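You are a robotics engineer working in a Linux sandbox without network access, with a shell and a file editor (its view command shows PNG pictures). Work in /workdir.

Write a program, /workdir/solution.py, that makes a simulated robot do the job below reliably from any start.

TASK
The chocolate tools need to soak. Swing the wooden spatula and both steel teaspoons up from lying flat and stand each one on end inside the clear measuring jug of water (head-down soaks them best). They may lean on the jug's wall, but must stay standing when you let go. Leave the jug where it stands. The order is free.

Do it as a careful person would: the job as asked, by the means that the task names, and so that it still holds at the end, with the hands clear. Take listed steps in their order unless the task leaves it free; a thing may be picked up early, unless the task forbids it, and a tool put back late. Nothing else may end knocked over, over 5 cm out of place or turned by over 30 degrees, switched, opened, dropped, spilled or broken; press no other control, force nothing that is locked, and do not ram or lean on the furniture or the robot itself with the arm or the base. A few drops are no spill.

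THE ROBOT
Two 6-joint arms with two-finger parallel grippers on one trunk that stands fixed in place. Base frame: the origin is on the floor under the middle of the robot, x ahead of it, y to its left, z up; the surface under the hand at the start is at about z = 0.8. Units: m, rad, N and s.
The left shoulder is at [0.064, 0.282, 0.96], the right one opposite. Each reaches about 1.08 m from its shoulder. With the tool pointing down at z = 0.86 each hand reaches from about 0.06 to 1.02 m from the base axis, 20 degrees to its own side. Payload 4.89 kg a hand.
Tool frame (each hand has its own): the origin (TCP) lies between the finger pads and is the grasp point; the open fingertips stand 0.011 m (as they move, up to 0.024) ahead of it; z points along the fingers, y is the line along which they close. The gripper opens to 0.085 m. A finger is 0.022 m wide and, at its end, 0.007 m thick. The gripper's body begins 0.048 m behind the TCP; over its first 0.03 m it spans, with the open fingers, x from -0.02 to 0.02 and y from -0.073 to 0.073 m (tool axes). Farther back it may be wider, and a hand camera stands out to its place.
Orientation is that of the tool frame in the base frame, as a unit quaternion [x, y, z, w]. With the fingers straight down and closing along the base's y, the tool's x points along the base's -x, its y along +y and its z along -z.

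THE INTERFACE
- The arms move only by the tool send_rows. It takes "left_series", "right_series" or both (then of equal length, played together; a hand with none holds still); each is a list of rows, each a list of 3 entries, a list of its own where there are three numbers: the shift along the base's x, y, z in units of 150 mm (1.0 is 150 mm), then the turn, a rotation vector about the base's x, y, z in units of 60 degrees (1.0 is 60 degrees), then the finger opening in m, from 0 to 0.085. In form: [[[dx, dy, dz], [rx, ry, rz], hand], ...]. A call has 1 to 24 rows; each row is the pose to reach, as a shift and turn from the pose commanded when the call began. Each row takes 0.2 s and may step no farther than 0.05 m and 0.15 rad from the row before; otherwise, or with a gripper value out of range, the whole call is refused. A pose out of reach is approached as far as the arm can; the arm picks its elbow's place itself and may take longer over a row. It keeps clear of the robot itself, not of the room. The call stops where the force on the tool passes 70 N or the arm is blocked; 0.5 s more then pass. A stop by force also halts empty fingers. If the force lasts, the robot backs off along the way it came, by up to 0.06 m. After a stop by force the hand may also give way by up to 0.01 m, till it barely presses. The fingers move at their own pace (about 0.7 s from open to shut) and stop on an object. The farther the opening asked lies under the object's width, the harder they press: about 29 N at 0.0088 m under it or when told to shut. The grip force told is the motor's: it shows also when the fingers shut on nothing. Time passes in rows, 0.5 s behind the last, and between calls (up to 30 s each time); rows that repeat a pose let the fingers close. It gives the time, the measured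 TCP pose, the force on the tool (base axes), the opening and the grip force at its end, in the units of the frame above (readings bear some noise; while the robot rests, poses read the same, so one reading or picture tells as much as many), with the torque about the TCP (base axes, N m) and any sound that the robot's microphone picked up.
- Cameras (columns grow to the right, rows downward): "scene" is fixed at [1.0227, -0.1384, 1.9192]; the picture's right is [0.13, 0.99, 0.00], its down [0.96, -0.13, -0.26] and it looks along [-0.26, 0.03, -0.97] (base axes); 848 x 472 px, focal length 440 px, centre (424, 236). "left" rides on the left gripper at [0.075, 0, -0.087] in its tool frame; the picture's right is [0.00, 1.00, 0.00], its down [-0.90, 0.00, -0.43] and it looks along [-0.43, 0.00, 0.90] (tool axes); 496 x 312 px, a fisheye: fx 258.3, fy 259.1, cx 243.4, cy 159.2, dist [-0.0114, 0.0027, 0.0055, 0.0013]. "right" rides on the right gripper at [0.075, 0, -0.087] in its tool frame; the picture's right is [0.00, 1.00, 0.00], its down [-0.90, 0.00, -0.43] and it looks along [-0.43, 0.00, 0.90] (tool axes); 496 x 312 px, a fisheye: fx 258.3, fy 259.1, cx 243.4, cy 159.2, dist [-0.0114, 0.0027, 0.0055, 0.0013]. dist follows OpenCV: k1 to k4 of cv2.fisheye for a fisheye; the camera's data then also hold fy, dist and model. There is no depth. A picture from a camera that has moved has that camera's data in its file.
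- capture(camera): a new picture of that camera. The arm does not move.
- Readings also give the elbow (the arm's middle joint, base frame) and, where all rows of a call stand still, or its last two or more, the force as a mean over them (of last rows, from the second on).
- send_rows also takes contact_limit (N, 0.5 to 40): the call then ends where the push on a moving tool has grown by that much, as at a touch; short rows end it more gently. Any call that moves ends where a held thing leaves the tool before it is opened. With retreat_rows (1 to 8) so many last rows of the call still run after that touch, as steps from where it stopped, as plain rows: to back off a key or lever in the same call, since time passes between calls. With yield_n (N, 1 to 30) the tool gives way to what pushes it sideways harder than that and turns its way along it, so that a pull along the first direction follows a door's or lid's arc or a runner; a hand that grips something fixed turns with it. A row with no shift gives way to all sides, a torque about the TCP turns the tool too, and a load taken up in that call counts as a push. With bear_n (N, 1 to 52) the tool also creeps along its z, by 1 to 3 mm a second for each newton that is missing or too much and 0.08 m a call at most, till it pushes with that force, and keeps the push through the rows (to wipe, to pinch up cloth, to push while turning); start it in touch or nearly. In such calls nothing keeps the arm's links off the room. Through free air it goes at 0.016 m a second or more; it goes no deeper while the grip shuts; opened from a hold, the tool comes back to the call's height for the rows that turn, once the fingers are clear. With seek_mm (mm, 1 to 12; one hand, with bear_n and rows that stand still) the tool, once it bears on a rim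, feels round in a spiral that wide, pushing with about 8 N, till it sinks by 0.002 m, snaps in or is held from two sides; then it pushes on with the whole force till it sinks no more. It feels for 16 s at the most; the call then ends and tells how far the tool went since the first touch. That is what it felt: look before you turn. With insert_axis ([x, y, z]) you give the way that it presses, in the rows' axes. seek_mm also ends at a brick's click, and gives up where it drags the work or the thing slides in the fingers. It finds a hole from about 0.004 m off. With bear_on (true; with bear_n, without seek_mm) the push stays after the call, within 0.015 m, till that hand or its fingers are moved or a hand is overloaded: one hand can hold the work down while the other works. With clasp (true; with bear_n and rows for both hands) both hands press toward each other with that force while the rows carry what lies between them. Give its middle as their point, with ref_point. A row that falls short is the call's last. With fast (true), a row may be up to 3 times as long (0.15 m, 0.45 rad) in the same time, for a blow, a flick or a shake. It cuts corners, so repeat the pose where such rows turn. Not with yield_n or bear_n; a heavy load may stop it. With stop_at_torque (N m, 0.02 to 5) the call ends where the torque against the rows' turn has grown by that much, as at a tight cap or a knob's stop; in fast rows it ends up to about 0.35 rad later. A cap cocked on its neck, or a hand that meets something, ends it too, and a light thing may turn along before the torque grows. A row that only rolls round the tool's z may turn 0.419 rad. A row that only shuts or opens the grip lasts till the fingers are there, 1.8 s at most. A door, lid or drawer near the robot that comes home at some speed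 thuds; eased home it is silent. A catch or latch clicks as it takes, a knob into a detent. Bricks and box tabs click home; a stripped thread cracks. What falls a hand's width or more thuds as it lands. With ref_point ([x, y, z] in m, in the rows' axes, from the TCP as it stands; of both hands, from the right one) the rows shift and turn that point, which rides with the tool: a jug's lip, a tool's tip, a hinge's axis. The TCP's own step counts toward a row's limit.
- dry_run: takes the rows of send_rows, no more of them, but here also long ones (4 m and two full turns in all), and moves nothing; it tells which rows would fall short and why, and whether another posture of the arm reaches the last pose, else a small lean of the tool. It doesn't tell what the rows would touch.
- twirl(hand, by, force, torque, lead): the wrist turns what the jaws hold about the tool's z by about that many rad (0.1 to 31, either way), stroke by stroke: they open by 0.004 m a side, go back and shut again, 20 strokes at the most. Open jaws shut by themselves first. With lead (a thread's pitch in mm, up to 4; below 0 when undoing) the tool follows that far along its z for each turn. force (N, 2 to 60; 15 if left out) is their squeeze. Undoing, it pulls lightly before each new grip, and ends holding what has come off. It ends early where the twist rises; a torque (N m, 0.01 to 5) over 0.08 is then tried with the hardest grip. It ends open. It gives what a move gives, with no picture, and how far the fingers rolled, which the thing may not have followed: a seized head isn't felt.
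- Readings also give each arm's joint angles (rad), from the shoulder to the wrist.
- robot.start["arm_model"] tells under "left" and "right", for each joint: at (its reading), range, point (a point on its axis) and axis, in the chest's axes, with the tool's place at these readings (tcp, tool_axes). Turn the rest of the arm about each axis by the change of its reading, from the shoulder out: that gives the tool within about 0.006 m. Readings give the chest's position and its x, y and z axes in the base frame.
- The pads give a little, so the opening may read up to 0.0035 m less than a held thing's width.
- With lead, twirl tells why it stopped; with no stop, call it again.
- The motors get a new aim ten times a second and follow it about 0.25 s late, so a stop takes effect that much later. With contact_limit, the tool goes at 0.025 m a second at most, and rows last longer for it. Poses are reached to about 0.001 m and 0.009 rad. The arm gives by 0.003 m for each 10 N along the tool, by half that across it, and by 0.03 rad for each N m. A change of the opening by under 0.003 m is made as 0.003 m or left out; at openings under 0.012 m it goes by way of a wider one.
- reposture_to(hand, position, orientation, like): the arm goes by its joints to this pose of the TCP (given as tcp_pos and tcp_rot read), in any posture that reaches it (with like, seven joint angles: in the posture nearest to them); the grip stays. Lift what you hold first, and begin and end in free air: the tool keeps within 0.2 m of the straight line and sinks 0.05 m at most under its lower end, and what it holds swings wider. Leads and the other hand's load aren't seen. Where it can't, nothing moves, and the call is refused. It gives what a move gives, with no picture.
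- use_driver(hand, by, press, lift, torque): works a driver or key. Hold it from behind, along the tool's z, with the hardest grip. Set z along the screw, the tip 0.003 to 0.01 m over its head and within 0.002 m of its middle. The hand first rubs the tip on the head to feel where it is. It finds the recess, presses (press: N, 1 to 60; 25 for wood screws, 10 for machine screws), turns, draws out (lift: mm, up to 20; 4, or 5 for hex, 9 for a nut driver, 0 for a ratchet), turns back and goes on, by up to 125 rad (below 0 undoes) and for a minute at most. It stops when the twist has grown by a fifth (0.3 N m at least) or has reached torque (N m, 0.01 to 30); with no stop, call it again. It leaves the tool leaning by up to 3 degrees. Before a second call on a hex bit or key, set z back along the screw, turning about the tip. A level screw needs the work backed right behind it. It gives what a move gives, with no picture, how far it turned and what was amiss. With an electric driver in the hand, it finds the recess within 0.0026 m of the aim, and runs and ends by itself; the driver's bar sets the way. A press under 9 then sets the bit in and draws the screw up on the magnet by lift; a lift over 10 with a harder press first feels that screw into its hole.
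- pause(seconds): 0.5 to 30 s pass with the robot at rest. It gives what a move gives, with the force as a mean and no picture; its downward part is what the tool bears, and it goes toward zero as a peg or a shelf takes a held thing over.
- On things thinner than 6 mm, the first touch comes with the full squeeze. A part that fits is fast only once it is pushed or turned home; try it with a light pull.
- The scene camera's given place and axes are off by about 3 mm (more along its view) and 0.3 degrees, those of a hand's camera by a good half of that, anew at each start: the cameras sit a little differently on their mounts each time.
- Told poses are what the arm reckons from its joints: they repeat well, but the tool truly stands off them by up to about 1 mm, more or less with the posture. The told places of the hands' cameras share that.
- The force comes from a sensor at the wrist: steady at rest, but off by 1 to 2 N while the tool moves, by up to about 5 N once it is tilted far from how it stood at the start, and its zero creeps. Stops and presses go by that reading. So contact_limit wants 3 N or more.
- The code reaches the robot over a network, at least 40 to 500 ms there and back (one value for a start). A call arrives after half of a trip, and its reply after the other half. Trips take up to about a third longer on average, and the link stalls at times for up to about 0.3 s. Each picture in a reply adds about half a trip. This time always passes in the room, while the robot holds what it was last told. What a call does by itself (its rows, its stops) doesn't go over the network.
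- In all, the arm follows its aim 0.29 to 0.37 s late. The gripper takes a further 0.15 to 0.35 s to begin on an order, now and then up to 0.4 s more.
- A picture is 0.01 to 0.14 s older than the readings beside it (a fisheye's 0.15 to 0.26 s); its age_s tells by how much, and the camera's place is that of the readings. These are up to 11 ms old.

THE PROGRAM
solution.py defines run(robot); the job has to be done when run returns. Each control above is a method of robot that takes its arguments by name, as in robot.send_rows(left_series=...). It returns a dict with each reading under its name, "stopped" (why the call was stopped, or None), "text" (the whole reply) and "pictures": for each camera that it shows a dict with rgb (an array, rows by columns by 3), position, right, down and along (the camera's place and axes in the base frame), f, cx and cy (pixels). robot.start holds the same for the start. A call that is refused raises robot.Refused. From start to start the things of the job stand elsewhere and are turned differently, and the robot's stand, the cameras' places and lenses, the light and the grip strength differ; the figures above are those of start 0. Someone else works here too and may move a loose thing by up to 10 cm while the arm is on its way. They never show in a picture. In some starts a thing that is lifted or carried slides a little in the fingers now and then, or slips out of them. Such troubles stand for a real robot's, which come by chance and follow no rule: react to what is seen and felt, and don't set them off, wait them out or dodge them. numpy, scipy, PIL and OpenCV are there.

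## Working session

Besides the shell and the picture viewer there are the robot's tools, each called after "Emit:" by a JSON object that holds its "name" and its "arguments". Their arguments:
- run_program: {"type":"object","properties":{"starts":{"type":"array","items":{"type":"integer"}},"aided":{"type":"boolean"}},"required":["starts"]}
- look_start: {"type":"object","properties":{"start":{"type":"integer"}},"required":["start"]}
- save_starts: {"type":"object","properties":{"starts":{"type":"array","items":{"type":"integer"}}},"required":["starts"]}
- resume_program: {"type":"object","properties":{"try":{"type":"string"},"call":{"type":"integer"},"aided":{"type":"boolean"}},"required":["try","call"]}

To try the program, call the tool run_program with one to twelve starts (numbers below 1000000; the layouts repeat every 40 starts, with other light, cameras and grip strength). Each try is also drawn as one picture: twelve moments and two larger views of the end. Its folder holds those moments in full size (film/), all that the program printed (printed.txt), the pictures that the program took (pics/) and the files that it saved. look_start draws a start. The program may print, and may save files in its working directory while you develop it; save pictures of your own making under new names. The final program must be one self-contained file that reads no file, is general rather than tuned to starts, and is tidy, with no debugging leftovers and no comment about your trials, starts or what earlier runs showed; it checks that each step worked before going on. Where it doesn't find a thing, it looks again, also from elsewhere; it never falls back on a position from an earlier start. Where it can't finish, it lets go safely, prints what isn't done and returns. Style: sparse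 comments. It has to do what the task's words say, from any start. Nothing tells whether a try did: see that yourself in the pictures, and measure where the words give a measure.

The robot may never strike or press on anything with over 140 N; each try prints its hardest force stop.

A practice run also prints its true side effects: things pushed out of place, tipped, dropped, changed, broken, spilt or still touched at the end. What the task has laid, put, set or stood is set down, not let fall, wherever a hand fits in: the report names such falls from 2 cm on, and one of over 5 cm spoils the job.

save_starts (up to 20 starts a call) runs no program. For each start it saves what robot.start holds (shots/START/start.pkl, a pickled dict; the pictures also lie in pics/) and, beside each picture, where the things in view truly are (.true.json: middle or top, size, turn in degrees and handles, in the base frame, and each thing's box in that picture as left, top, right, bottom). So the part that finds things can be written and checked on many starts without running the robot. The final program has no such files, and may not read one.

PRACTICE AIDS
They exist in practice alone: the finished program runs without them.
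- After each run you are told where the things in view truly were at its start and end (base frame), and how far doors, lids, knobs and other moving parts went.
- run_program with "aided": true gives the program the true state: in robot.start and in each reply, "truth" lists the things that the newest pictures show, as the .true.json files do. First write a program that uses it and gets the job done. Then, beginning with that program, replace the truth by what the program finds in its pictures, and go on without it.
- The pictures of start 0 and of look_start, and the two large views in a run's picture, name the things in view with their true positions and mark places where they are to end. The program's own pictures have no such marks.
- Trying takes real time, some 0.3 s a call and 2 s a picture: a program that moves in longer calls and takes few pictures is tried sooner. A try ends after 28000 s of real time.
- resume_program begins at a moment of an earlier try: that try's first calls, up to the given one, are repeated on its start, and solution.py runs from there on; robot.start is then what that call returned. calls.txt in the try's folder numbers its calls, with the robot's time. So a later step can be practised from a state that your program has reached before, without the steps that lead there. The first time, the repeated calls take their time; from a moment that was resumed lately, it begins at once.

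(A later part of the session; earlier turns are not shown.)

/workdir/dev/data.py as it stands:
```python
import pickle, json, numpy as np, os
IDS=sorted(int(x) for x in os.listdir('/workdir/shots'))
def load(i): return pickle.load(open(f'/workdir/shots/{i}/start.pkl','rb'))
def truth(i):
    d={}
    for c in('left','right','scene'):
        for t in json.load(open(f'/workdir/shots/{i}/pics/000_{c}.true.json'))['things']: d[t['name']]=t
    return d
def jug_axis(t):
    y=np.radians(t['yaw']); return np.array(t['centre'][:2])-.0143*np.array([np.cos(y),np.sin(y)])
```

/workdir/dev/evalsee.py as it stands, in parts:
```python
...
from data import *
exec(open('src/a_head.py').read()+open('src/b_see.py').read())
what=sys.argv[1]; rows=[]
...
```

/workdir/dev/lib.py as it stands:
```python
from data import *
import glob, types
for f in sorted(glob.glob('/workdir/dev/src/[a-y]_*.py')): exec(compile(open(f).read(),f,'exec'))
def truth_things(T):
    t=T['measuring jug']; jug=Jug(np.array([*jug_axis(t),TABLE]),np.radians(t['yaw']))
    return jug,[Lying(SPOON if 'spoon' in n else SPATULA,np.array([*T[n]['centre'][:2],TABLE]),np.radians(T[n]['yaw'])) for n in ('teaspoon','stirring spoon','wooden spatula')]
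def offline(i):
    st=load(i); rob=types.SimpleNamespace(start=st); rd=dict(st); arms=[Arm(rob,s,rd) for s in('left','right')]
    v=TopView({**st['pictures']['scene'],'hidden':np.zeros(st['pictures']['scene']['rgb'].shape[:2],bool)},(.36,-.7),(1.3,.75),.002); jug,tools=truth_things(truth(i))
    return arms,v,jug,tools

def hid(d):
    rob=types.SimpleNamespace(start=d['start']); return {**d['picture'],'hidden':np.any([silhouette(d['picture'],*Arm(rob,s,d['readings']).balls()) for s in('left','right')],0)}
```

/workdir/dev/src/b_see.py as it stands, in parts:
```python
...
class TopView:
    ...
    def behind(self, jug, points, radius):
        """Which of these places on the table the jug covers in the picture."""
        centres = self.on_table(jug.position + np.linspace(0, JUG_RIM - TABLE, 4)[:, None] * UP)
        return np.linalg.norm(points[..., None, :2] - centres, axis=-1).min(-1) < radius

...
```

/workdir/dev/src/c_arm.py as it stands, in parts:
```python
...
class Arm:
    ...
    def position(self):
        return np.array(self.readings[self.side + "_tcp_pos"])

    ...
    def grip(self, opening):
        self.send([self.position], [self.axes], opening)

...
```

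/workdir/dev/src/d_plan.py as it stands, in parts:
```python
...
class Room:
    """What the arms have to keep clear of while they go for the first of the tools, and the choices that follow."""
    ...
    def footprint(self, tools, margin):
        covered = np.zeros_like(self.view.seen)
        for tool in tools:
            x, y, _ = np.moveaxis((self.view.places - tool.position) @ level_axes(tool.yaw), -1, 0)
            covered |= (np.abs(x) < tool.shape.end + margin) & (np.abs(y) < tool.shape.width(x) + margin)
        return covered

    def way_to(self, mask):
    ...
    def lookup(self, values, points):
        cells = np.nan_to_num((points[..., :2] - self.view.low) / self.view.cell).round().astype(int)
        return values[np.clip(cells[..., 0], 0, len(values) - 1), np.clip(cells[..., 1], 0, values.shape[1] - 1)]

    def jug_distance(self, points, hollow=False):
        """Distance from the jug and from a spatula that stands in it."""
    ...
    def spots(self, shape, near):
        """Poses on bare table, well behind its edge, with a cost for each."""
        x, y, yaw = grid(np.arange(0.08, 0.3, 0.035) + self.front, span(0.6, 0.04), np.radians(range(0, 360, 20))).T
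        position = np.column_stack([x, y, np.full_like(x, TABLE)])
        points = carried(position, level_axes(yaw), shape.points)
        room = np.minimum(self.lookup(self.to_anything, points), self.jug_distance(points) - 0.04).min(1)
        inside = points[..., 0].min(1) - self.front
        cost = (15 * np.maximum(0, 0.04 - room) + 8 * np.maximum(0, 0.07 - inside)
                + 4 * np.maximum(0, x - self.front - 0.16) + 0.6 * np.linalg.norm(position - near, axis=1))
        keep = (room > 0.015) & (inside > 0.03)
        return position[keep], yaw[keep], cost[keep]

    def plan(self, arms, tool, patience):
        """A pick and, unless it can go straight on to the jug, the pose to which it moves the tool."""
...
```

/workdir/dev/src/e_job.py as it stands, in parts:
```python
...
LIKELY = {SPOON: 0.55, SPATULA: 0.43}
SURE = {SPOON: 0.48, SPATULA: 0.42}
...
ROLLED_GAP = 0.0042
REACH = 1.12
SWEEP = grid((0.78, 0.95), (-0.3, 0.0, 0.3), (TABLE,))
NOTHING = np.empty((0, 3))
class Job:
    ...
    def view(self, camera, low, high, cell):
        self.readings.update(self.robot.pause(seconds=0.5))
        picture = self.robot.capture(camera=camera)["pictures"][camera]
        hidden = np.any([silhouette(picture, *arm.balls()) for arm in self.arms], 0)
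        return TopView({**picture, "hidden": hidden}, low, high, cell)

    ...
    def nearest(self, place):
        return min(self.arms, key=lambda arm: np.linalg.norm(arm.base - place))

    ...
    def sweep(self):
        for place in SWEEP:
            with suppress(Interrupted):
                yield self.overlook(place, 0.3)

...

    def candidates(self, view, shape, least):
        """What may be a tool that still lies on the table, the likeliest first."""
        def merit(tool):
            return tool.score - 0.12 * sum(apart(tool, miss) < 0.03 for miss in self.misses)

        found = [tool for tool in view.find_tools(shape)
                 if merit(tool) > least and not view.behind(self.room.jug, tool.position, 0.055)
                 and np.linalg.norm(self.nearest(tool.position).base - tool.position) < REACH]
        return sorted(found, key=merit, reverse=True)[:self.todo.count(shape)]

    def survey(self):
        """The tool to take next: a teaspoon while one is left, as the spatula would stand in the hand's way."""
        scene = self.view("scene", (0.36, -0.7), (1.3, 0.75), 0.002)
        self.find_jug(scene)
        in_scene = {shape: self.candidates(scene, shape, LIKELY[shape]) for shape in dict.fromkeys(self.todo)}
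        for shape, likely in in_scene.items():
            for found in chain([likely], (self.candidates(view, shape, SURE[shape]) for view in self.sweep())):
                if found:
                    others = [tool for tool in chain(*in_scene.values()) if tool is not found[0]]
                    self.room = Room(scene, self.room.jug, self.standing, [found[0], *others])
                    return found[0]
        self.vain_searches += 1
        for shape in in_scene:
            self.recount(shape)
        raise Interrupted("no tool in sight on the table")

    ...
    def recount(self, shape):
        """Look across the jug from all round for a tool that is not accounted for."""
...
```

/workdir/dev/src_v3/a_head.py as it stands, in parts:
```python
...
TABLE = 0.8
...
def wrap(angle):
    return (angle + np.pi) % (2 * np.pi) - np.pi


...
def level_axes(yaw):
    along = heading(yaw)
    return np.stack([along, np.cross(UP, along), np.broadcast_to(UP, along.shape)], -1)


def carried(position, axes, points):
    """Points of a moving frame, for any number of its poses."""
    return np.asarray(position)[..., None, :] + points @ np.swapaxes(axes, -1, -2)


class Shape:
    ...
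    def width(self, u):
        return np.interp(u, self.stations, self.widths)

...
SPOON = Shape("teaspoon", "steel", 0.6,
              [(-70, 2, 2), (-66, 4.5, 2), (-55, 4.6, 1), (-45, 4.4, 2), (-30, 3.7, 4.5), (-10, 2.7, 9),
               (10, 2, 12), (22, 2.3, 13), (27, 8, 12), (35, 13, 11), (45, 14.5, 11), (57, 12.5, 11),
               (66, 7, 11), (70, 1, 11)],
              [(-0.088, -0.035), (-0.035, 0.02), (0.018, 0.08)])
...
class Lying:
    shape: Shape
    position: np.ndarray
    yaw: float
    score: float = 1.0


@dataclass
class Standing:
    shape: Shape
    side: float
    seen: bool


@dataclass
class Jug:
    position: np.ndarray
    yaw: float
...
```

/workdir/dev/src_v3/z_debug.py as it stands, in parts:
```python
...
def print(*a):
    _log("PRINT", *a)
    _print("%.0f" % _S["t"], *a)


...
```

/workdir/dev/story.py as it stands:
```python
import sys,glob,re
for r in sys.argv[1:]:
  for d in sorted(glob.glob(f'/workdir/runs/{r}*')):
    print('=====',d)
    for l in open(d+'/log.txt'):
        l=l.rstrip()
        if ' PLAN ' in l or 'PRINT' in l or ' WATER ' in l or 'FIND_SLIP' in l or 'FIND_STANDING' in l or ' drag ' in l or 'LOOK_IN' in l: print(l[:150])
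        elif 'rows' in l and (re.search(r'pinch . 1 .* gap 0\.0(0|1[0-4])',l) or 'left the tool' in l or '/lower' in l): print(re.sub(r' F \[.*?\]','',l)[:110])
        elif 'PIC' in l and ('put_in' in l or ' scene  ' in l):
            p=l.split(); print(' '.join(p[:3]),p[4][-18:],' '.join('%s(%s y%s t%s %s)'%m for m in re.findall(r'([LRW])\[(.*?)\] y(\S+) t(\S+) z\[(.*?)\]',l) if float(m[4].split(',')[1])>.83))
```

```bash
cd /workdir; grep -E "PIC|PLAN|PRINT|SURVEY|pick_up|FIND_TOOLS" runs/017_start0/log.txt | sed -E 's/J\[[^]]*\] y[-0-9]+ t[0-9]+ z\[[^]]*\]//; s/W\[.*//; s/z\[[^]]*\]//g' | cut -c1-190 | awk '$1>105 && $1<260'; cd dev; cat > t14.py <<'E'
from lib import *
import re
for r in sorted(glob.glob('/workdir/runs/0*')):
    try: L=open(r+'/log.txt').read().split('\n')
    except: continue
    last={}; touched=False
    for l in L:
        if ' PIC ' in l:
            for k,c,y in re.findall(r'([LRWJ])\[(.*?)\] y(\S+) t',l):
                c=np.array(eval(c))
                if k in last and abs(float(y)-last[k][1])<=1 and np.linalg.norm(c-last[k][0])>.035 and abs(c[2]-last[k][0][2])<.002:
                    d=lambda p:min(np.linalg.norm((p-b)[:2]) for b in np.array([[.06,.42,0],[.06,-.42,0]]))
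                    print(r[-11:],l[:6],k,last[k][0][:2],c[:2],'yaw',y,'moved %.3f reach %.3f -> %.3f'%(np.linalg.norm(c-last[k][0]),d(last[k][0]),d(c)))
                last[k]=c,float(y)
E
python t14.py
```

```text
 110.5 PIC 7 left put_in/let_go/look_at_jug L[0.754, -0.162, 0.872] y142 t78   R[1.075, -0.215, 0.807] y5 t0  
 117.3 PIC 8 scene survey L[0.754, -0.162, 0.872] y142 t78   R[1.075, -0.215, 0.807] y5 t0  
 117.3 FIND_TOOLS [teaspoon(1.071 -0.210 y5 s0.77), teaspoon(1.218 0.578 y-175 s0.57), teaspoon(1.155 0.517 y-89 s0.52), teaspoon(1.156 0.484 y95 s0.50)] 2.6s
 117.3 FIND_TOOLS [spatula(0.733 0.153 y-145 s0.60), spatula(1.151 0.418 y-86 s0.48), spatula(1.237 -0.396 y-99 s0.40), spatula(0.754 0.167 y-144 s0.36)] 2.7s
 117.3 SURVEY teaspoon(1.071 -0.210 y5 s0.77) 8.4s
 117.3 PLAN [Grip(right u0.003 tilt-40 rev1 skew10 c0.34), teaspoon(0.726 -0.320 y40 s1.00)] 2.0s
 131.1 PIC 9 right hover_over L[0.754, -0.162, 0.872] y142 t78   R[1.075, -0.215, 0.807] y5 t0  
 131.1 FIND_TOOLS [teaspoon(1.079 -0.217 y5 s0.83), teaspoon(1.053 -0.219 y-173 s0.38), teaspoon(1.171 -0.207 y-173 s0.30), teaspoon(1.078 -0.083 y-1 s0.26)] 2.5s
 135.3   rows pick_up r 4 [1.0758, -0.2184, 0.876] gap 0.0301 F [-1.8, -0.1, -2.9]  
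 136.4   rows pick_up r 1 [1.0759, -0.2183, 0.8502] gap 0.0301 F [-1.7, 0.2, -2.2]  
 140.6   rows pick_up r 17 [1.0752, -0.2184, 0.8262] gap 0.0301 F [-1.8, 0.0, -1.1] TOUCH 
 141.7   rows pick_up r 1 [1.0752, -0.2184, 0.8262] gap 0.0301 F [-1.6, 0.4, -1.6]  
 143.6   rows pick_up r 1 [1.0751, -0.2183, 0.8265] gap 0.0 F [-1.9, 0.1, -2.1]  
 143.6 PRINT Trying again: missed the teaspoon
 154.0 PIC 10 scene survey L[0.754, -0.162, 0.872] y142 t78   R[1.159, -0.19, 0.807] y5 t0  
 154.0 FIND_TOOLS [teaspoon(1.155 -0.185 y6 s0.78), teaspoon(1.218 0.578 y-175 s0.57), teaspoon(1.155 0.518 y-90 s0.52), teaspoon(1.159 0.447 y96 s0.52)] 2.6s
 154.0 FIND_TOOLS [spatula(0.733 0.153 y-145 s0.59), spatula(1.151 0.416 y-86 s0.47), spatula(1.237 -0.396 y-99 s0.40), spatula(0.432 -0.334 y90 s0.32)] 3.0s
 164.4 PIC 11 right survey/sweep/overlook L[0.754, -0.162, 0.872] y142 t78   R[1.159, -0.19, 0.807] y5 t0  
 164.4 FIND_TOOLS [teaspoon(0.991 -0.079 y-2 s0.40), teaspoon(1.042 -0.084 y180 s0.34), teaspoon(1.046 -0.038 y-108 s0.33), teaspoon(0.510 -0.353 y93 s0.31)] 1.6s
 175.3 PIC 12 left survey/sweep/overlook L[0.754, -0.162, 0.872] y142 t78   R[1.159, -0.19, 0.807] y5 t0  
 175.3 FIND_TOOLS [teaspoon(0.797 0.195 y34 s0.55), teaspoon(0.725 0.146 y-146 s0.47), teaspoon(0.937 -0.074 y176 s0.45), teaspoon(1.020 -0.074 y174 s0.44)] 1.7s
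 175.3 SURVEY teaspoon(0.797 0.195 y34 s0.55) 45.7s
 175.3 PLAN [Grip(left u-0.003 tilt0 rev0 skew0 c0.07), teaspoon(0.726 0.320 y20 s1.00)] 1.5s
 185.5 PIC 13 left hover_over L[0.754, -0.162, 0.872] y142 t78   R[1.159, -0.19, 0.807] y5 t0  
 185.5 FIND_TOOLS [teaspoon(0.801 0.197 y33 s0.51), teaspoon(0.748 0.158 y-142 s0.34), teaspoon(0.711 0.131 y-141 s0.34), teaspoon(0.878 0.013 y73 s0.32)] 2.3s
 189.5   rows pick_up l 2 [0.7983, 0.1947, 0.8746] gap 0.0301 F [0.0, 0.2, -0.2]  
 190.6   rows pick_up l 1 [0.7984, 0.1958, 0.8485] gap 0.0301 F [-0.6, 0.2, -0.9]  
 194.7   rows pick_up l 17 [0.7987, 0.195, 0.8233] gap 0.0301 F [-0.4, 0.4, 0.6] TOUCH 
 195.8   rows pick_up l 1 [0.7987, 0.195, 0.8233] gap 0.0301 F [-0.4, 0.4, 0.3]  
 198.3   rows pick_up l 1 [0.7989, 0.195, 0.824] gap 0.0123 F [-0.6, 0.4, 0.8]  
 200.1   rows pick_up l 3 [0.7986, 0.1952, 0.8525] gap 0.0123 F [0.1, 0.5, -1.6]  
 202.1   rows pick_up l 3 [0.7985, 0.1951, 0.9251] gap 0.0123 F [0.5, 0.7, -0.9]  
 214.8 PLAN [Grip(right u-0.033 tilt56 rev0 skew0 c0.00), None] 0.0s
 234.8 PIC 14 right hover_over L[0.754, -0.162, 0.872] y142 t78   R[1.159, -0.19, 0.807] y5 t0  
 234.8 FIND_TOOLS [teaspoon(0.719 0.321 y16 s0.41), teaspoon(0.900 0.513 y-94 s0.37), teaspoon(0.903 0.493 y-91 s0.19), teaspoon(0.614 0.313 y-3 s0.15)] 1.3s
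 250.6 PIC 15 left hover_over/overlook L[0.754, -0.162, 0.872] y142 t78   R[1.159, -0.19, 0.807] y5 t0  
 250.6 FIND_TOOLS [teaspoon(0.694 0.315 y22 s0.45), teaspoon(0.722 0.323 y18 s0.41), teaspoon(0.670 0.305 y-161 s0.39), teaspoon(0.648 0.297 y22 s0.38)] 2.2s
 250.6 PRINT Trying again: no teaspoon to take hold of at [0.73 0.32 0.8 ]
 256.6 PIC 16 scene survey L[0.754, -0.162, 0.872] y142 t78   R[1.159, -0.19, 0.807] y5 t0  
 256.6 FIND_TOOLS [teaspoon(1.156 -0.185 y6 s0.78), teaspoon(1.218 0.578 y-175 s0.57), teaspoon(1.159 0.447 y95 s0.52), teaspoon(1.155 0.518 y-90 s0.52)] 3.1s
 256.6 FIND_TOOLS [spatula(0.645 0.302 y-160 s0.69), spatula(1.151 0.417 y-86 s0.47), spatula(1.237 -0.396 y-99 s0.40), spatula(0.432 -0.334 y90 s0.32)] 4.1s
/011_start3  238.2 W [0.622 0.422] [0.655 0.492] yaw -87 moved 0.077 reach 0.562 -> 0.599
/012_start6  147.2 L [0.991 0.155] [0.686 0.241] yaw -40 moved 0.317 reach 0.968 -> 0.651
/012_start9   39.9 R [ 0.963 -0.218] [ 0.898 -0.227] yaw -131 moved 0.066 reach 0.925 -> 0.860
/013_start0   49.3 L [1.002 0.149] [1.073 0.194] yaw -149 moved 0.084 reach 0.980 -> 1.038
013_start10   55.0 L [1.024 0.247] [0.988 0.249] yaw -18 moved 0.036 reach 0.979 -> 0.944
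013_start15   76.7 R [ 0.966 -0.157] [ 0.931 -0.159] yaw -175 moved 0.035 reach 0.943 -> 0.909
013_start17   46.4 R [ 0.96  -0.191] [ 0.913 -0.184] yaw -96 moved 0.048 reach 0.929 -> 0.885
013_start18  134.6 R [ 0.95  -0.096] [ 0.93  -0.129] yaw 20 moved 0.039 reach 0.947 -> 0.917
/013_start3   44.6 L [0.85  0.317] [0.865 0.381] yaw -53 moved 0.066 reach 0.797 -> 0.806
/013_start3   79.2 R [ 1.05  -0.157] [ 1.047 -0.194] yaw -33 moved 0.037 reach 1.024 -> 1.013
/017_start0  154.0 R [ 1.075 -0.215] [ 1.159 -0.19 ] yaw 5 moved 0.088 reach 1.035 -> 1.123
/017_start3  276.2 W [0.622 0.422] [0.68  0.405] yaw -85 moved 0.060 reach 0.562 -> 0.620
017_start45  160.0 R [ 0.964 -0.135] [ 1.011 -0.158] yaw 165 moved 0.052 reach 0.948 -> 0.986
017_start55   46.6 R [ 0.999 -0.157] [ 0.925 -0.133] yaw -175 moved 0.078 reach 0.975 -> 0.911
```

```bash
cd /workdir/dev; export OMP_NUM_THREADS=1 OPENBLAS_NUM_THREADS=1; cat > t15.py <<'E'
from lib import *
import re,collections,sys
S=collections.defaultdict(list)
for r in sorted(sum([glob.glob('/workdir/runs/'+a+'*') for a in sys.argv[1:]],[])):
    L=open(r+'/log.txt').read().split('\n'); T={}
    for l in L:
        if ' PIC ' in l:
            p=l.split(); n=p[2]; tag='scene' if p[3]=='scene' else p[4].split('/')[-1]
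            if 'look_at_jug' in tag: continue
            for k,c,y in re.findall(r'([LRWJ])\[(.*?)\] y(\S+) t',l): T[k]=np.array(eval(c)),float(y)
            kind=tag
        if 'FIND_TOOLS' in l:
            f=re.findall(r'(\w+)\((\S+) (\S+) y(\S+) s([-0-9.]+)\)',l); bestfalse=None
            for name,x,y,yaw,s in f:
                p=np.array([float(x),float(y)]); ks='LR' if name=='teaspoon' else 'W'
                true=any(np.linalg.norm(T[k][0][:2]-p)<.025 and abs(wrap(np.radians(T[k][1]-float(yaw))))<.3 and T[k][0][2]<.83 for k in ks if k in T)
                near=any(np.linalg.norm(T[k][0][:2]-p)<(.06 if k!='W' else .1) for k in ks if k in T)
                w=T['W']; q=(np.array([*p,0])-w[0]*[1,1,0])@level_axes(np.radians(w[1])); onW=name=='teaspoon' and abs(q[0])<.17 and abs(q[1])<.03
                reach=min(np.linalg.norm(p-b) for b in np.array([[.06,.42],[.06,-.42]]))
                S[name,kind,'true' if true else 'onW' if onW else 'near' if near else 'false' if reach<1.2 else 'far'].append((float(s),r[14:]+':'+n,p,reach))
for k in sorted(S):
    v=sorted(S[k],key=lambda a:a[0]); 
    if k[2]=='true': print(k,len(v),'median %.2f'%v[len(v)//2][0],'LOW',[(a[0],a[1]) for a in v[:5]])
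    elif k[2]!='far': print(k,len(v),'HIGH',[(a[0],a[1],a[2].tolist()) for a in v[::-1][:4]])
E
python t15.py 012 013 017
cat > t16.py <<'E'
from lib import *
arms,v,jug,tools=offline(0)
for x in (1.13,1.16,1.18,1.2):
  for yaw in (5,50,95,140,185):
    tool=Lying(SPOON,np.array([x,-.19,TABLE]),np.radians(yaw)); room=Room(v,jug,[],[tool]+tools)
    pick,spot=room.plan(arms,tool,.9)
    print(x,yaw,'NONE' if pick is None else '%s cost %.2f %-5s u %.3f tilt %3.0f rev %d skew %3.0f -> %s'%(type(pick.grip).__name__,pick.cost,pick.arm.side,pick.grip.station,np.degrees(pick.grip.tilt),pick.grip.reverse,np.degrees(pick.skew),spot.position.round(2)))
E
python t16.py
```

```text
('spatula', 'hover_over', 'false') 81 HIGH [(0.39, '013_start3:27', [0.575, 0.526]), (0.38, '013_start3:30', [0.577, 0.526]), (0.37, '013_start3:45', [0.556, 0.406]), (0.36, '017_start57:23', [0.552, 0.101])]
('spatula', 'hover_over', 'near') 77 HIGH [(0.45, '013_start3:102', [0.742, 0.403]), (0.43, '013_start3:90', [0.732, 0.41]), (0.41, '013_start3:75', [0.718, 0.426]), (0.38, '017_start57:23', [0.785, 0.299])]
('spatula', 'hover_over', 'true') 66 median 0.65 LOW [(0.26, '017_start48:17'), (0.34, '017_start3:18'), (0.35, '013_start17:21'), (0.39, '013_start3:25'), (0.4, '013_start3:42')]
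('spatula', 'overlook', 'false') 21 HIGH [(0.48, '013_start0:28', [1.15, 0.417]), (0.4, '013_start0:28', [1.237, -0.396]), (0.37, '013_start0:28', [0.574, -0.172]), (0.35, '013_start0:33', [0.968, 0.145])]
('spatula', 'overlook', 'near') 3 HIGH [(0.63, '013_start0:33', [0.933, 0.16]), (0.63, '013_start0:32', [0.94, 0.236]), (0.48, '013_start0:35', [0.906, 0.144])]
('spatula', 'pick_up', 'false') 29 HIGH [(0.32, '012_start11:14', [0.818, 0.397]), (0.31, '012_start9:17', [1.004, 0.375]), (0.3, '012_start9:21', [0.699, 0.009]), (0.3, '012_start9:19', [1.005, 0.377])]
('spatula', 'pick_up', 'near') 20 HIGH [(0.36, '012_start9:19', [0.715, 0.269]), (0.35, '012_start9:17', [0.714, 0.281]), (0.33, '012_start6:26', [0.554, 0.064]), (0.33, '012_start12:17', [0.687, 0.272])]
('spatula', 'pick_up', 'true') 19 median 0.60 LOW [(0.25, '012_start10:64'), (0.29, '012_start6:26'), (0.53, '012_start6:26'), (0.53, '012_start6:28'), (0.57, '012_start10:64')]
('spatula', 'scene', 'false') 547 HIGH [(0.49, '017_start55:16', [1.099, 0.407]), (0.49, '017_start55:4', [1.099, 0.407]), (0.49, '017_start55:2', [1.1, 0.407]), (0.48, '017_start55:10', [1.099, 0.407])]
('spatula', 'scene', 'near') 97 HIGH [(0.44, '013_start15:16', [0.536, 0.125]), (0.44, '013_start15:8', [0.537, 0.125]), (0.43, '013_start15:24', [0.536, 0.125]), (0.43, '013_start15:10', [0.536, 0.125])]
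('spatula', 'scene', 'true') 221 median 0.69 LOW [(0.34, '012_start2:27'), (0.35, '012_start1:2'), (0.37, '017_start57:17'), (0.38, '017_start45:8'), (0.4, '017_start55:16')]
('teaspoon', 'hover_over', 'false') 314 HIGH [(0.47, '017_start55:5', [0.834, -0.139]), (0.46, '017_start10:12', [1.074, -0.202]), (0.46, '017_start10:12', [0.972, -0.065]), (0.46, '013_start10:14', [1.069, -0.205])]
('teaspoon', 'hover_over', 'near') 13 HIGH [(0.38, '017_start55:5', [0.945, -0.077]), (0.38, '017_start47:11', [0.786, -0.128]), (0.38, '017_start0:9', [1.053, -0.219]), (0.37, '013_start0:9', [1.054, -0.219])]
('teaspoon', 'hover_over', 'onW') 36 HIGH [(0.53, '017_start0:4', [0.722, 0.146]), (0.51, '017_start0:13', [0.801, 0.197]), (0.51, '017_start0:4', [0.76, 0.171]), (0.48, '013_start3:16', [0.624, 0.498])]
('teaspoon', 'hover_over', 'true') 119 median 0.76 LOW [(0.51, '013_start18:9'), (0.54, '013_start17:3'), (0.59, '013_start17:15'), (0.6, '017_start48:5'), (0.61, '013_start17:16')]
('teaspoon', 'overlook', 'false') 143 HIGH [(0.49, '017_start0:60', [1.196, -0.44]), (0.47, '013_start10:38', [0.624, 0.533]), (0.45, '017_start0:59', [0.517, 0.397]), (0.45, '017_start0:48', [1.017, -0.074])]
('teaspoon', 'overlook', 'near') 2 HIGH [(0.34, '013_start10:36', [0.889, -0.148]), (0.33, '013_start10:24', [0.885, -0.149])]
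('teaspoon', 'overlook', 'onW') 33 HIGH [(0.55, '017_start0:12', [0.797, 0.195]), (0.54, '013_start10:40', [0.718, 0.145]), (0.54, '013_start10:32', [0.713, 0.142]), (0.53, '013_start10:32', [0.764, 0.163])]
('teaspoon', 'overlook', 'true') 5 median 0.74 LOW [(0.74, '017_start0:20'), (0.74, '017_start0:30'), (0.74, '017_start0:50'), (0.75, '017_start0:60'), (0.76, '017_start0:40')]
('teaspoon', 'pick_up', 'false') 223 HIGH [(0.51, '012_start11:3', [0.866, -0.17]), (0.5, '012_start9:3', [0.888, -0.282]), (0.48, '012_start9:11', [1.168, 0.253]), (0.46, '012_start14:3', [0.815, 0.045])]
('teaspoon', 'pick_up', 'near') 13 HIGH [(0.36, '012_start14:11', [0.764, -0.244]), (0.32, '012_start6:12', [0.632, -0.46]), (0.32, '012_start11:4', [0.717, -0.373]), (0.31, '012_start19:8', [0.748, 0.22])]
('teaspoon', 'pick_up', 'onW') 26 HIGH [(0.6, '012_start9:12', [0.72, 0.242]), (0.52, '012_start10:58', [0.686, 0.133]), (0.51, '012_start9:12', [0.734, 0.181]), (0.51, '012_start12:12', [0.726, 0.234])]
('teaspoon', 'pick_up', 'true') 88 median 0.77 LOW [(0.53, '012_start10:9'), (0.56, '012_start6:9'), (0.57, '012_start6:21'), (0.58, '012_start13:9'), (0.62, '012_start2:15')]
('teaspoon', 'scene', 'false') 288 HIGH [(0.65, '017_start3:8', [1.216, 0.628]), (0.65, '017_start3:2', [1.216, 0.628]), (0.65, '013_start3:14', [1.216, 0.628]), (0.65, '013_start3:8', [1.216, 0.628])]
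('teaspoon', 'scene', 'onW') 65 HIGH [(0.61, '012_start11:8', [0.681, 0.133]), (0.61, '012_start11:2', [0.681, 0.132]), (0.6, '013_start18:14', [0.687, 0.241]), (0.6, '013_start18:4', [0.687, 0.241])]
('teaspoon', 'scene', 'true') 232 median 0.76 LOW [(0.58, '013_start17:4'), (0.58, '013_start17:6'), (0.58, '013_start17:8'), (0.58, '013_start17:14'), (0.58, '013_start3:2')]
1.13 5 Grip cost 1.34 right u -0.030 tilt  48 rev 0 skew  20 -> [ 0.73 -0.32  0.8 ]
1.13 50 Grip cost 1.31 right u -0.030 tilt  56 rev 0 skew -20 -> [ 0.73 -0.32  0.8 ]
1.13 95 NONE
1.13 140 Press cost 0.72 right u 0.046 tilt  56 rev 0 skew -108 -> [ 1.08 -0.19  0.8 ]
1.13 185 Press cost 0.63 right u 0.046 tilt  48 rev 0 skew -156 -> [ 1.09 -0.16  0.8 ]
1.16 5 Grip cost 2.84 right u -0.054 tilt  48 rev 0 skew  20 -> [ 0.73 -0.32  0.8 ]
1.16 50 Press cost 1.91 right u -0.053 tilt  56 rev 0 skew -24 -> [ 1.12 -0.22  0.8 ]
1.16 95 NONE
1.16 140 NONE
1.16 185 Press cost 1.18 right u 0.046 tilt  56 rev 0 skew -156 -> [ 1.11 -0.19  0.8 ]
1.18 5 NONE
1.18 50 NONE
1.18 95 NONE
1.18 140 NONE
1.18 185 NONE
1.2 5 NONE
1.2 50 NONE
1.2 95 NONE
1.2 140 NONE
1.2 185 NONE
```

```bash
cd /workdir; grep -h "left the tool" runs/01[0-7]*/log.txt | grep " rows " | awk '{print $3}' | sort | uniq -c | sort -rn; grep "left the tool" runs/01[0-7]*/log.txt | grep " rows " | grep -v pick_up | cut -c1-140;  python dev/story.py 017_start56 | cut -c1-170
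```

```text
     34 pick_up/pinch
     11 pick_up
      5 lay_down/go
      4 put_in/look_at_jug/go
      2 lay_down
      2 clear_hands/withdraw/lay_down/go
      1 lay_down/set_down
runs/012_start14/log.txt: 142.8   rows lay_down r 3 [0.6879, -0.0029, 0.8545] gap 0.0 F [-0.4, 0.1, 0.2] stopped in row 3 (right hand): the 
runs/012_start14/log.txt: 227.9   rows lay_down/go l 5 [0.6872, 0.0804, 0.925] gap 0.0 F [0.1, 0.0, -0.3] stopped in row 5 (left hand): the 
runs/012_start19/log.txt:  39.9   rows lay_down r 4 [0.7282, -0.4099, 0.858] gap 0.0 F [-0.5, -0.1, -0.5] stopped in row 4 (right hand): the
runs/012_start19/log.txt:  75.4   rows lay_down/go l 14 [0.8143, 0.1646, 0.9241] gap 0.0 F [0.0, 0.2, 0.2] stopped in row 7 (left hand): the
runs/012_start19/log.txt: 192.1   rows clear_hands/withdraw/lay_down/go r 2 [0.7218, -0.3554, 0.9243] gap 0.0 F [0.8, 1.0, -0.6] stopped in 
runs/012_start19/log.txt: 283.8   rows lay_down/go r 6 [0.7351, -0.5176, 0.9245] gap 0.0 F [0.5, 0.5, -0.1] stopped in row 6 (right hand): t
runs/012_start6/log.txt: 168.3   rows put_in/look_at_jug/go l 24 [0.6566, 0.0591, 1.024] gap 0.0 F [-0.7, 0.9, -0.4] stopped in row 16 (left
runs/012_start6/log.txt: 387.4   rows clear_hands/withdraw/lay_down/go l 24 [0.7583, 0.1637, 0.9494] gap 0.0 F [-2.5, -3.3, 0.8] stopped in 
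runs/012_start9/log.txt: 280.4   rows put_in/look_at_jug/go l 24 [0.7118, 0.2433, 0.9471] gap 0.0 F [-0.6, 0.6, -0.6] stopped in row 5 (left
runs/013_start15/log.txt: 140.4   rows lay_down/go r 9 [0.7749, -0.2726, 0.9262] gap 0.0 F [0.5, -0.8, -0.9] stopped in row 6 (right hand): 
runs/017_start10/log.txt: 185.0   rows lay_down/go r 6 [0.8051, -0.377, 0.9243] gap 0.0 F [0.2, -1.0, 0.7] stopped in row 6 (right hand): th
runs/017_start10/log.txt: 248.9   rows put_in/look_at_jug/go r 23 [0.7665, -0.3949, 0.9557] gap 0.0 F [0.2, -0.1, 0.1] stopped in row 5 (rig
runs/017_start56/log.txt: 195.3   rows lay_down/set_down l 18 [0.6897, 0.3287, 0.8372] gap 0.0 F [0.9, -0.6, 1.8] stopped in row 10 (left ha
runs/017_start56/log.txt: 292.2   rows put_in/look_at_jug/go l 14 [0.7028, 0.1775, 0.9676] gap 0.0 F [0.4, 0.1, -0.5] stopped in row 4 (left
===== /workdir/runs/017_start56
   8.7 PLAN [Grip(left u0.003 tilt48 rev1 skew-30 c1.43), teaspoon(0.697 0.320 y120 s1.00)] 3.4s
  43.5   rows pick_up l 3 [1.0699, 0.1027, 0.8537] gap 0.0 stopped in row 3 (left hand): the held thing left t
  43.5 PRINT Trying again: the left hand did not arrive (stopped in row 3 (left hand): the held thing left the tool; the commanded pose is now the mea
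  52.9 PLAN [Grip(left u0.003 tilt48 rev1 skew-20 c1.21), teaspoon(0.695 0.320 y120 s1.00)] 1.4s
  79.6   rows pick_up l 3 [1.0684, 0.0965, 0.854] gap 0.0 stopped in row 3 (left hand): the held thing left th
  79.6 PRINT Trying again: the left hand did not arrive (stopped in row 3 (left hand): the held thing left the tool; the commanded pose is now the mea
  89.1 PLAN [Press(left u0.046 tilt48 rev0 skew144 c0.32), teaspoon(1.036 0.083 y173 s1.00)] 1.7s
 107.0   rows drag l 3 [1.028, 0.0771, 0.8745] gap 0.0 F [1.0, -0.6, 0.4]
 108.0   rows drag l 1 [1.0296, 0.0772, 0.8549] gap 0.0 F [0.8, -0.3, 0.9]
 112.1   rows drag l 19 [1.0289, 0.0776, 0.8288] gap 0.0 F [1.3, 0.1, 1.4] TOUCH
 115.4   rows drag l 12 [0.9865, 0.094, 0.829] gap 0.0 F [1.6, -0.5, 0.7]
 116.7   rows drag l 2 [0.9865, 0.094, 0.8677] gap 0.0 F [1.1, -0.8, -0.1]
 125.7 PLAN [Grip(left u0.003 tilt-40 rev0 skew-10 c0.47), teaspoon(0.695 0.320 y120 s1.00)] 1.4s
 150.2 PRINT Trying again: missed the teaspoon
 160.0 PLAN [Grip(left u0.003 tilt40 rev1 skew-10 c0.67), teaspoon(0.695 0.320 y120 s1.00)] 1.5s
 195.3   rows lay_down/set_down l 18 [0.6897, 0.3287, 0.8372] gap 0.0 stopped in row 10 (left hand): the held 
 195.3 PRINT Trying again: the left hand was stopped (stopped in row 10 (left hand): the held thing left the tool; the commanded pose is now the measu
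 203.4 PLAN [Grip(right u-0.033 tilt56 rev0 skew0 c0.02), None] 0.0s
236.6 PIC 14 put_in/look_at_jug R(0.7, -0.242, 1.044 y-170 t67 0.976, 1.111)
 236.6 FIND_SLIP [-0.003, 0.065] 0.0s
 245.6   rows put_in/lower r 8 [0.7369, -0.1565, 0.9382] gap 0.008
 249.8   rows put_in/lower r 24 [0.7372, -0.1566, 0.9204] gap 0.008 TOUCH
250.9 PIC 15 put_in/lower R(0.746, -0.154, 0.873 y-167 t83 0.803, 0.943)
260.6 PIC 16 let_go/look_at_jug R(0.752, -0.153, 0.872 y-168 t78 0.802, 0.942)
 260.6 FIND_STANDING [0.160, 0.597] 0.0s
 265.7 PLAN [Grip(left u-0.033 tilt51 rev0 skew0 c0.00), None] 0.0s
 292.2   rows put_in/look_at_jug/go l 14 [0.7028, 0.1775, 0.9676] gap 0.0 stopped in row 4 (left hand): the he
 292.2 PRINT Trying again: the left hand did not arrive (stopped in row 4 (left hand): the held thing left the tool; the commanded pose is now the mea
 299.3 PLAN [Grip(left u-0.033 tilt51 rev0 skew0 c0.30), None] 0.1s
 311.3 PLAN [Grip(left u-0.003 tilt0 rev0 skew0 c0.04), teaspoon(0.695 0.400 y80 s1.00)] 2.1s
 343.3 PLAN [Grip(right u-0.033 tilt56 rev0 skew0 c0.00), None] 0.0s
 370.7   rows pick_up r 3 [0.6874, 0.3416, 0.9223] gap 0.0 stopped in row 3 (right hand): the held thing left 
 370.7 PRINT Trying again: the right hand did not arrive (stopped in row 3 (right hand): the held thing left the tool; the commanded pose is now the m
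 380.1 PLAN [Grip(right u-0.033 tilt51 rev0 skew0 c0.00), None] 0.0s
419.1 PIC 25 put_in/look_at_jug L(0.809, -0.138, 1.033 y-50 t118 0.968, 1.099) R(0.752, -0.153, 0.872 y-168 t78 0.802, 0.942)
 419.1 FIND_SLIP [0.002, 0.193] 0.0s
 428.1   rows put_in/lower r 8 [0.704, -0.1415, 0.9449] gap 0.0087
 432.2   rows put_in/lower r 24 [0.7037, -0.1415, 0.9268] gap 0.0087 TOUCH
433.3 PIC 26 put_in/lower L(0.704, -0.141, 0.872 y-48 t104 0.803, 0.942) R(0.752, -0.153, 0.872 y-168 t78 0.802, 0.942)
442.2 PIC 27 let_go/look_at_jug L(0.698, -0.133, 0.87 y-49 t113 0.802, 0.937) R(0.752, -0.153, 0.872 y-168 t78 0.802, 0.942)
 442.2 FIND_STANDING [2.232, 0.506] 0.0s
 450.8 PLAN [Grip(right u-0.035 tilt40 rev0 skew0 c0.22), None] 0.0s
481.6 PIC 30 put_in/look_at_jug L(0.698, -0.133, 0.87 y-49 t113 0.802, 0.937) R(0.752, -0.153, 0.872 y-168 t78 0.802, 0.942) W(0.774, -0.227, 1.088 y-110 t49 0.971, 1.206
 481.6 FIND_SLIP [0.0, 0.024] 0.0s
 491.6   rows put_in/lower r 8 [0.6937, -0.2256, 1.0087] gap 0.0113
 496.3   rows put_in/lower r 23 [0.6933, -0.2259, 0.9873] gap 0.0113 TOUCH
497.4 PIC 31 put_in/lower L(0.698, -0.133, 0.87 y-49 t113 0.802, 0.937) R(0.752, -0.153, 0.872 y-168 t78 0.802, 0.942) W(0.701, -0.206, 0.952 y68 t96 0.803, 1.1)
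503.5 PIC 32 put_in/let_go L(0.698, -0.133, 0.87 y-49 t113 0.802, 0.937) R(0.752, -0.153, 0.872 y-168 t78 0.802, 0.942) W(0.7, -0.207, 0.952 y68 t97 0.803, 1.1)
 503.5 FIND_STANDING [4.338, 0.758] 0.0s
 508.6 PRINT The spatula and both teaspoons stand in the jug.
508.6 PIC 33 L[0.698, L(0.698, -0.133, 0.87 y-49 t113 0.802, 0.937) R(0.752, -0.153, 0.872 y-168 t78 0.802, 0.942) W(0.7, -0.207, 0.952 y68 t97 0.803, 1.1)
```

```bash
cd /workdir/dev; cat > ed.py <<'E'
def sub(p,*pairs):
    p='/workdir/dev/src/'+p
    s=open(p).read()
    for a,b in pairs:
        assert s.count(a)==1,(p,a,s.count(a))
        s=s.replace(a,b)
    open(p,'w').write(s)
E
python - <<'E'
from ed import sub
sub('a_head.py',
('''    yaw: float
    score: float = 1.0


@dataclass
class Standing:''','''    yaw: float
    score: float = 1.0

    @property
    def points(self):
        return carried(self.position, level_axes(self.yaw), self.shape.points)

    def covers(self, places, margin):
        x, y, _ = np.moveaxis((places - self.position) @ level_axes(self.yaw), -1, 0)
        return (np.abs(x) < self.shape.end + margin) & (np.abs(y) < self.shape.width(x) + margin)


@dataclass
class Standing:'''))
sub('d_plan.py',
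('''        covered = np.zeros_like(self.view.seen)
        for tool in tools:
            x, y, _ = np.moveaxis((self.view.places - tool.position) @ level_axes(tool.yaw), -1, 0)
            covered |= (np.abs(x) < tool.shape.end + margin) & (np.abs(y) < tool.shape.width(x) + margin)
        return covered
''','''        return np.any([tool.covers(self.view.places, margin) for tool in tools], 0)
'''),
('''        """Poses on bare table, well behind its edge, with a cost for each."""''',
 '''        """Poses on bare table, well behind its edge, with a cost for each and for the way there."""'''),
('''        cost = (15 * np.maximum(0, 0.04 - room) + 8 * np.maximum(0, 0.07 - inside)
''','''        way = np.linspace(near, position, 12)
        over_things = np.clip(1 - np.minimum(self.lookup(self.to_solid, way), self.jug_distance(way)) / 0.07, 0, 1)
        cost = (15 * np.maximum(0, 0.04 - room) + 8 * np.maximum(0, 0.07 - inside) + 2 * over_things.mean(0)
'''))
sub('e_job.py',
('''REACH = 1.12
''','''REACH = 1.11
'''),
('''    def candidates(self, view, shape, least):
        """What may be a tool that still lies on the table, the likeliest first."""
''','''    def candidates(self, view, shape, known):
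        """What may be a tool that still lies on the table and is no part of a known one; the likeliest first."""
'''),
('''                 if merit(tool) > least and not view.behind(self.room.jug, tool.position, 0.055)
                 and np.linalg.norm(self.nearest(tool.position).base - tool.position) < REACH]
''','''                 if merit(tool) > LIKELY[shape] and not view.behind(self.room.jug, tool.position, 0.055)
                 and not any(other.covers(tool.points, 0.015).mean() > 0.8 for other in known)
                 and np.hypot(*(tool.points - self.nearest(tool.position).base).T[:2]).min() < REACH]
'''),
('''        in_scene = {shape: self.candidates(scene, shape, LIKELY[shape]) for shape in dict.fromkeys(self.todo)}
        for shape, likely in in_scene.items():
            for found in chain([likely], (self.candidates(view, shape, SURE[shape]) for view in self.sweep())):
                if found:
                    others = [tool for tool in chain(*in_scene.values()) if tool is not found[0]]
                    self.room = Room(scene, self.room.jug, self.standing, [found[0], *others])
                    return found[0]
        self.vain_searches += 1
        for shape in in_scene:
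            self.recount(shape)
''','''        shapes, known = dict.fromkeys(self.todo), []
        for shape in reversed(shapes):
            known += self.candidates(scene, shape, known)
        for shape in shapes:
            likely = [tool for tool in known if tool.shape is shape]
            for found in chain([likely], (self.candidates(view, shape, known) for view in self.sweep())):
                if found:
                    others = [tool for tool in known if tool is not found[0]]
                    self.room = Room(scene, self.room.jug, self.standing, [found[0], *others])
                    return found[0]
        self.vain_searches += 1
        for shape in shapes:
            self.recount(shape)
'''))
E
./build.sh; export OMP_NUM_THREADS=1 OPENBLAS_NUM_THREADS=1; cp p1.txt p1o.txt; cp p2.txt p2o.txt; (python evalplan.py 0 1 2 3 4 5 6 7 8 9 > p1.txt & python evalplan.py 10 11 12 13 14 15 16 17 18 19 > p2.txt; wait); diff <(cat p1o.txt p2o.txt | sed 's/ [0-9.]*s$//') <(cat p1.txt p2.txt| sed 's/ [0-9.]*s$//') | grep '^[<>]'
```

```text
1378 ../solution.py
<    teaspoon [ 0.96 -0.14] yaw  165  cost 1.67 right u 0.003 tilt -15 rev 0 skew  10 -> spot [ 0.78 -0.08]   40
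>    teaspoon [ 0.96 -0.14] yaw  165  cost 1.67 right u 0.003 tilt -15 rev 0 skew  10 -> spot [ 0.74 -0.08]   60
<    teaspoon [ 1.03 -0.15] yaw   13  cost 0.25 right u -0.003 tilt -32 rev 1 skew   0 -> spot [0.69 0.  ]  300
>    teaspoon [ 1.03 -0.15] yaw   13  cost 0.25 right u -0.003 tilt -32 rev 1 skew   0 -> spot [ 0.69 -0.36]   60
<    teaspoon [ 1.11 -0.27] yaw -162  cost 0.44 right u 0.003 tilt  48 rev 1 skew   0 -> spot [ 0.73 -0.44]   40
>    teaspoon [ 1.11 -0.27] yaw -162  cost 0.44 right u 0.003 tilt  48 rev 1 skew   0 -> spot [ 0.8  -0.24]  280
<    teaspoon [ 0.86 -0.19] yaw   31  cost 0.16 right u -0.012 tilt   0 rev 0 skew  10 -> spot [0.69 0.  ]    0
<    teaspoon [0.9  0.08] yaw -151  cost 0.19 left  u -0.012 tilt -15 rev 0 skew   0 -> spot [0.69 0.08]  220
>    teaspoon [ 0.86 -0.19] yaw   31  cost 0.16 right u -0.012 tilt   0 rev 0 skew  10 -> spot [ 0.69 -0.44]   40
>    teaspoon [0.9  0.08] yaw -151  cost 0.19 left  u -0.012 tilt -15 rev 0 skew   0 -> spot [0.69 0.16]  240
<    teaspoon [1.08 0.1 ] yaw -173  cost 1.44 left  u 0.003 tilt  48 rev 1 skew -30 -> spot [0.72 0.32]  120
>    teaspoon [1.08 0.1 ] yaw -173  cost 1.44 left  u 0.003 tilt  48 rev 1 skew -30 -> spot [0.72 0.28]  300
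<    teaspoon [1.03 0.2 ] yaw    3  cost 0.25 left  u -0.003 tilt -32 rev 1 skew   0 -> spot [0.73 0.08]    0
>    teaspoon [1.03 0.2 ] yaw    3  cost 0.25 left  u -0.003 tilt -32 rev 1 skew   0 -> spot [0.73 0.16]   60
<    teaspoon [0.9  0.18] yaw   14  cost 0.34 left  u -0.003 tilt   0 rev 0 skew   0 -> spot [0.75 0.12]  260
>    teaspoon [0.9  0.18] yaw   14  cost 0.34 left  u -0.003 tilt   0 rev 0 skew   0 -> spot [0.61 0.28]  100
```

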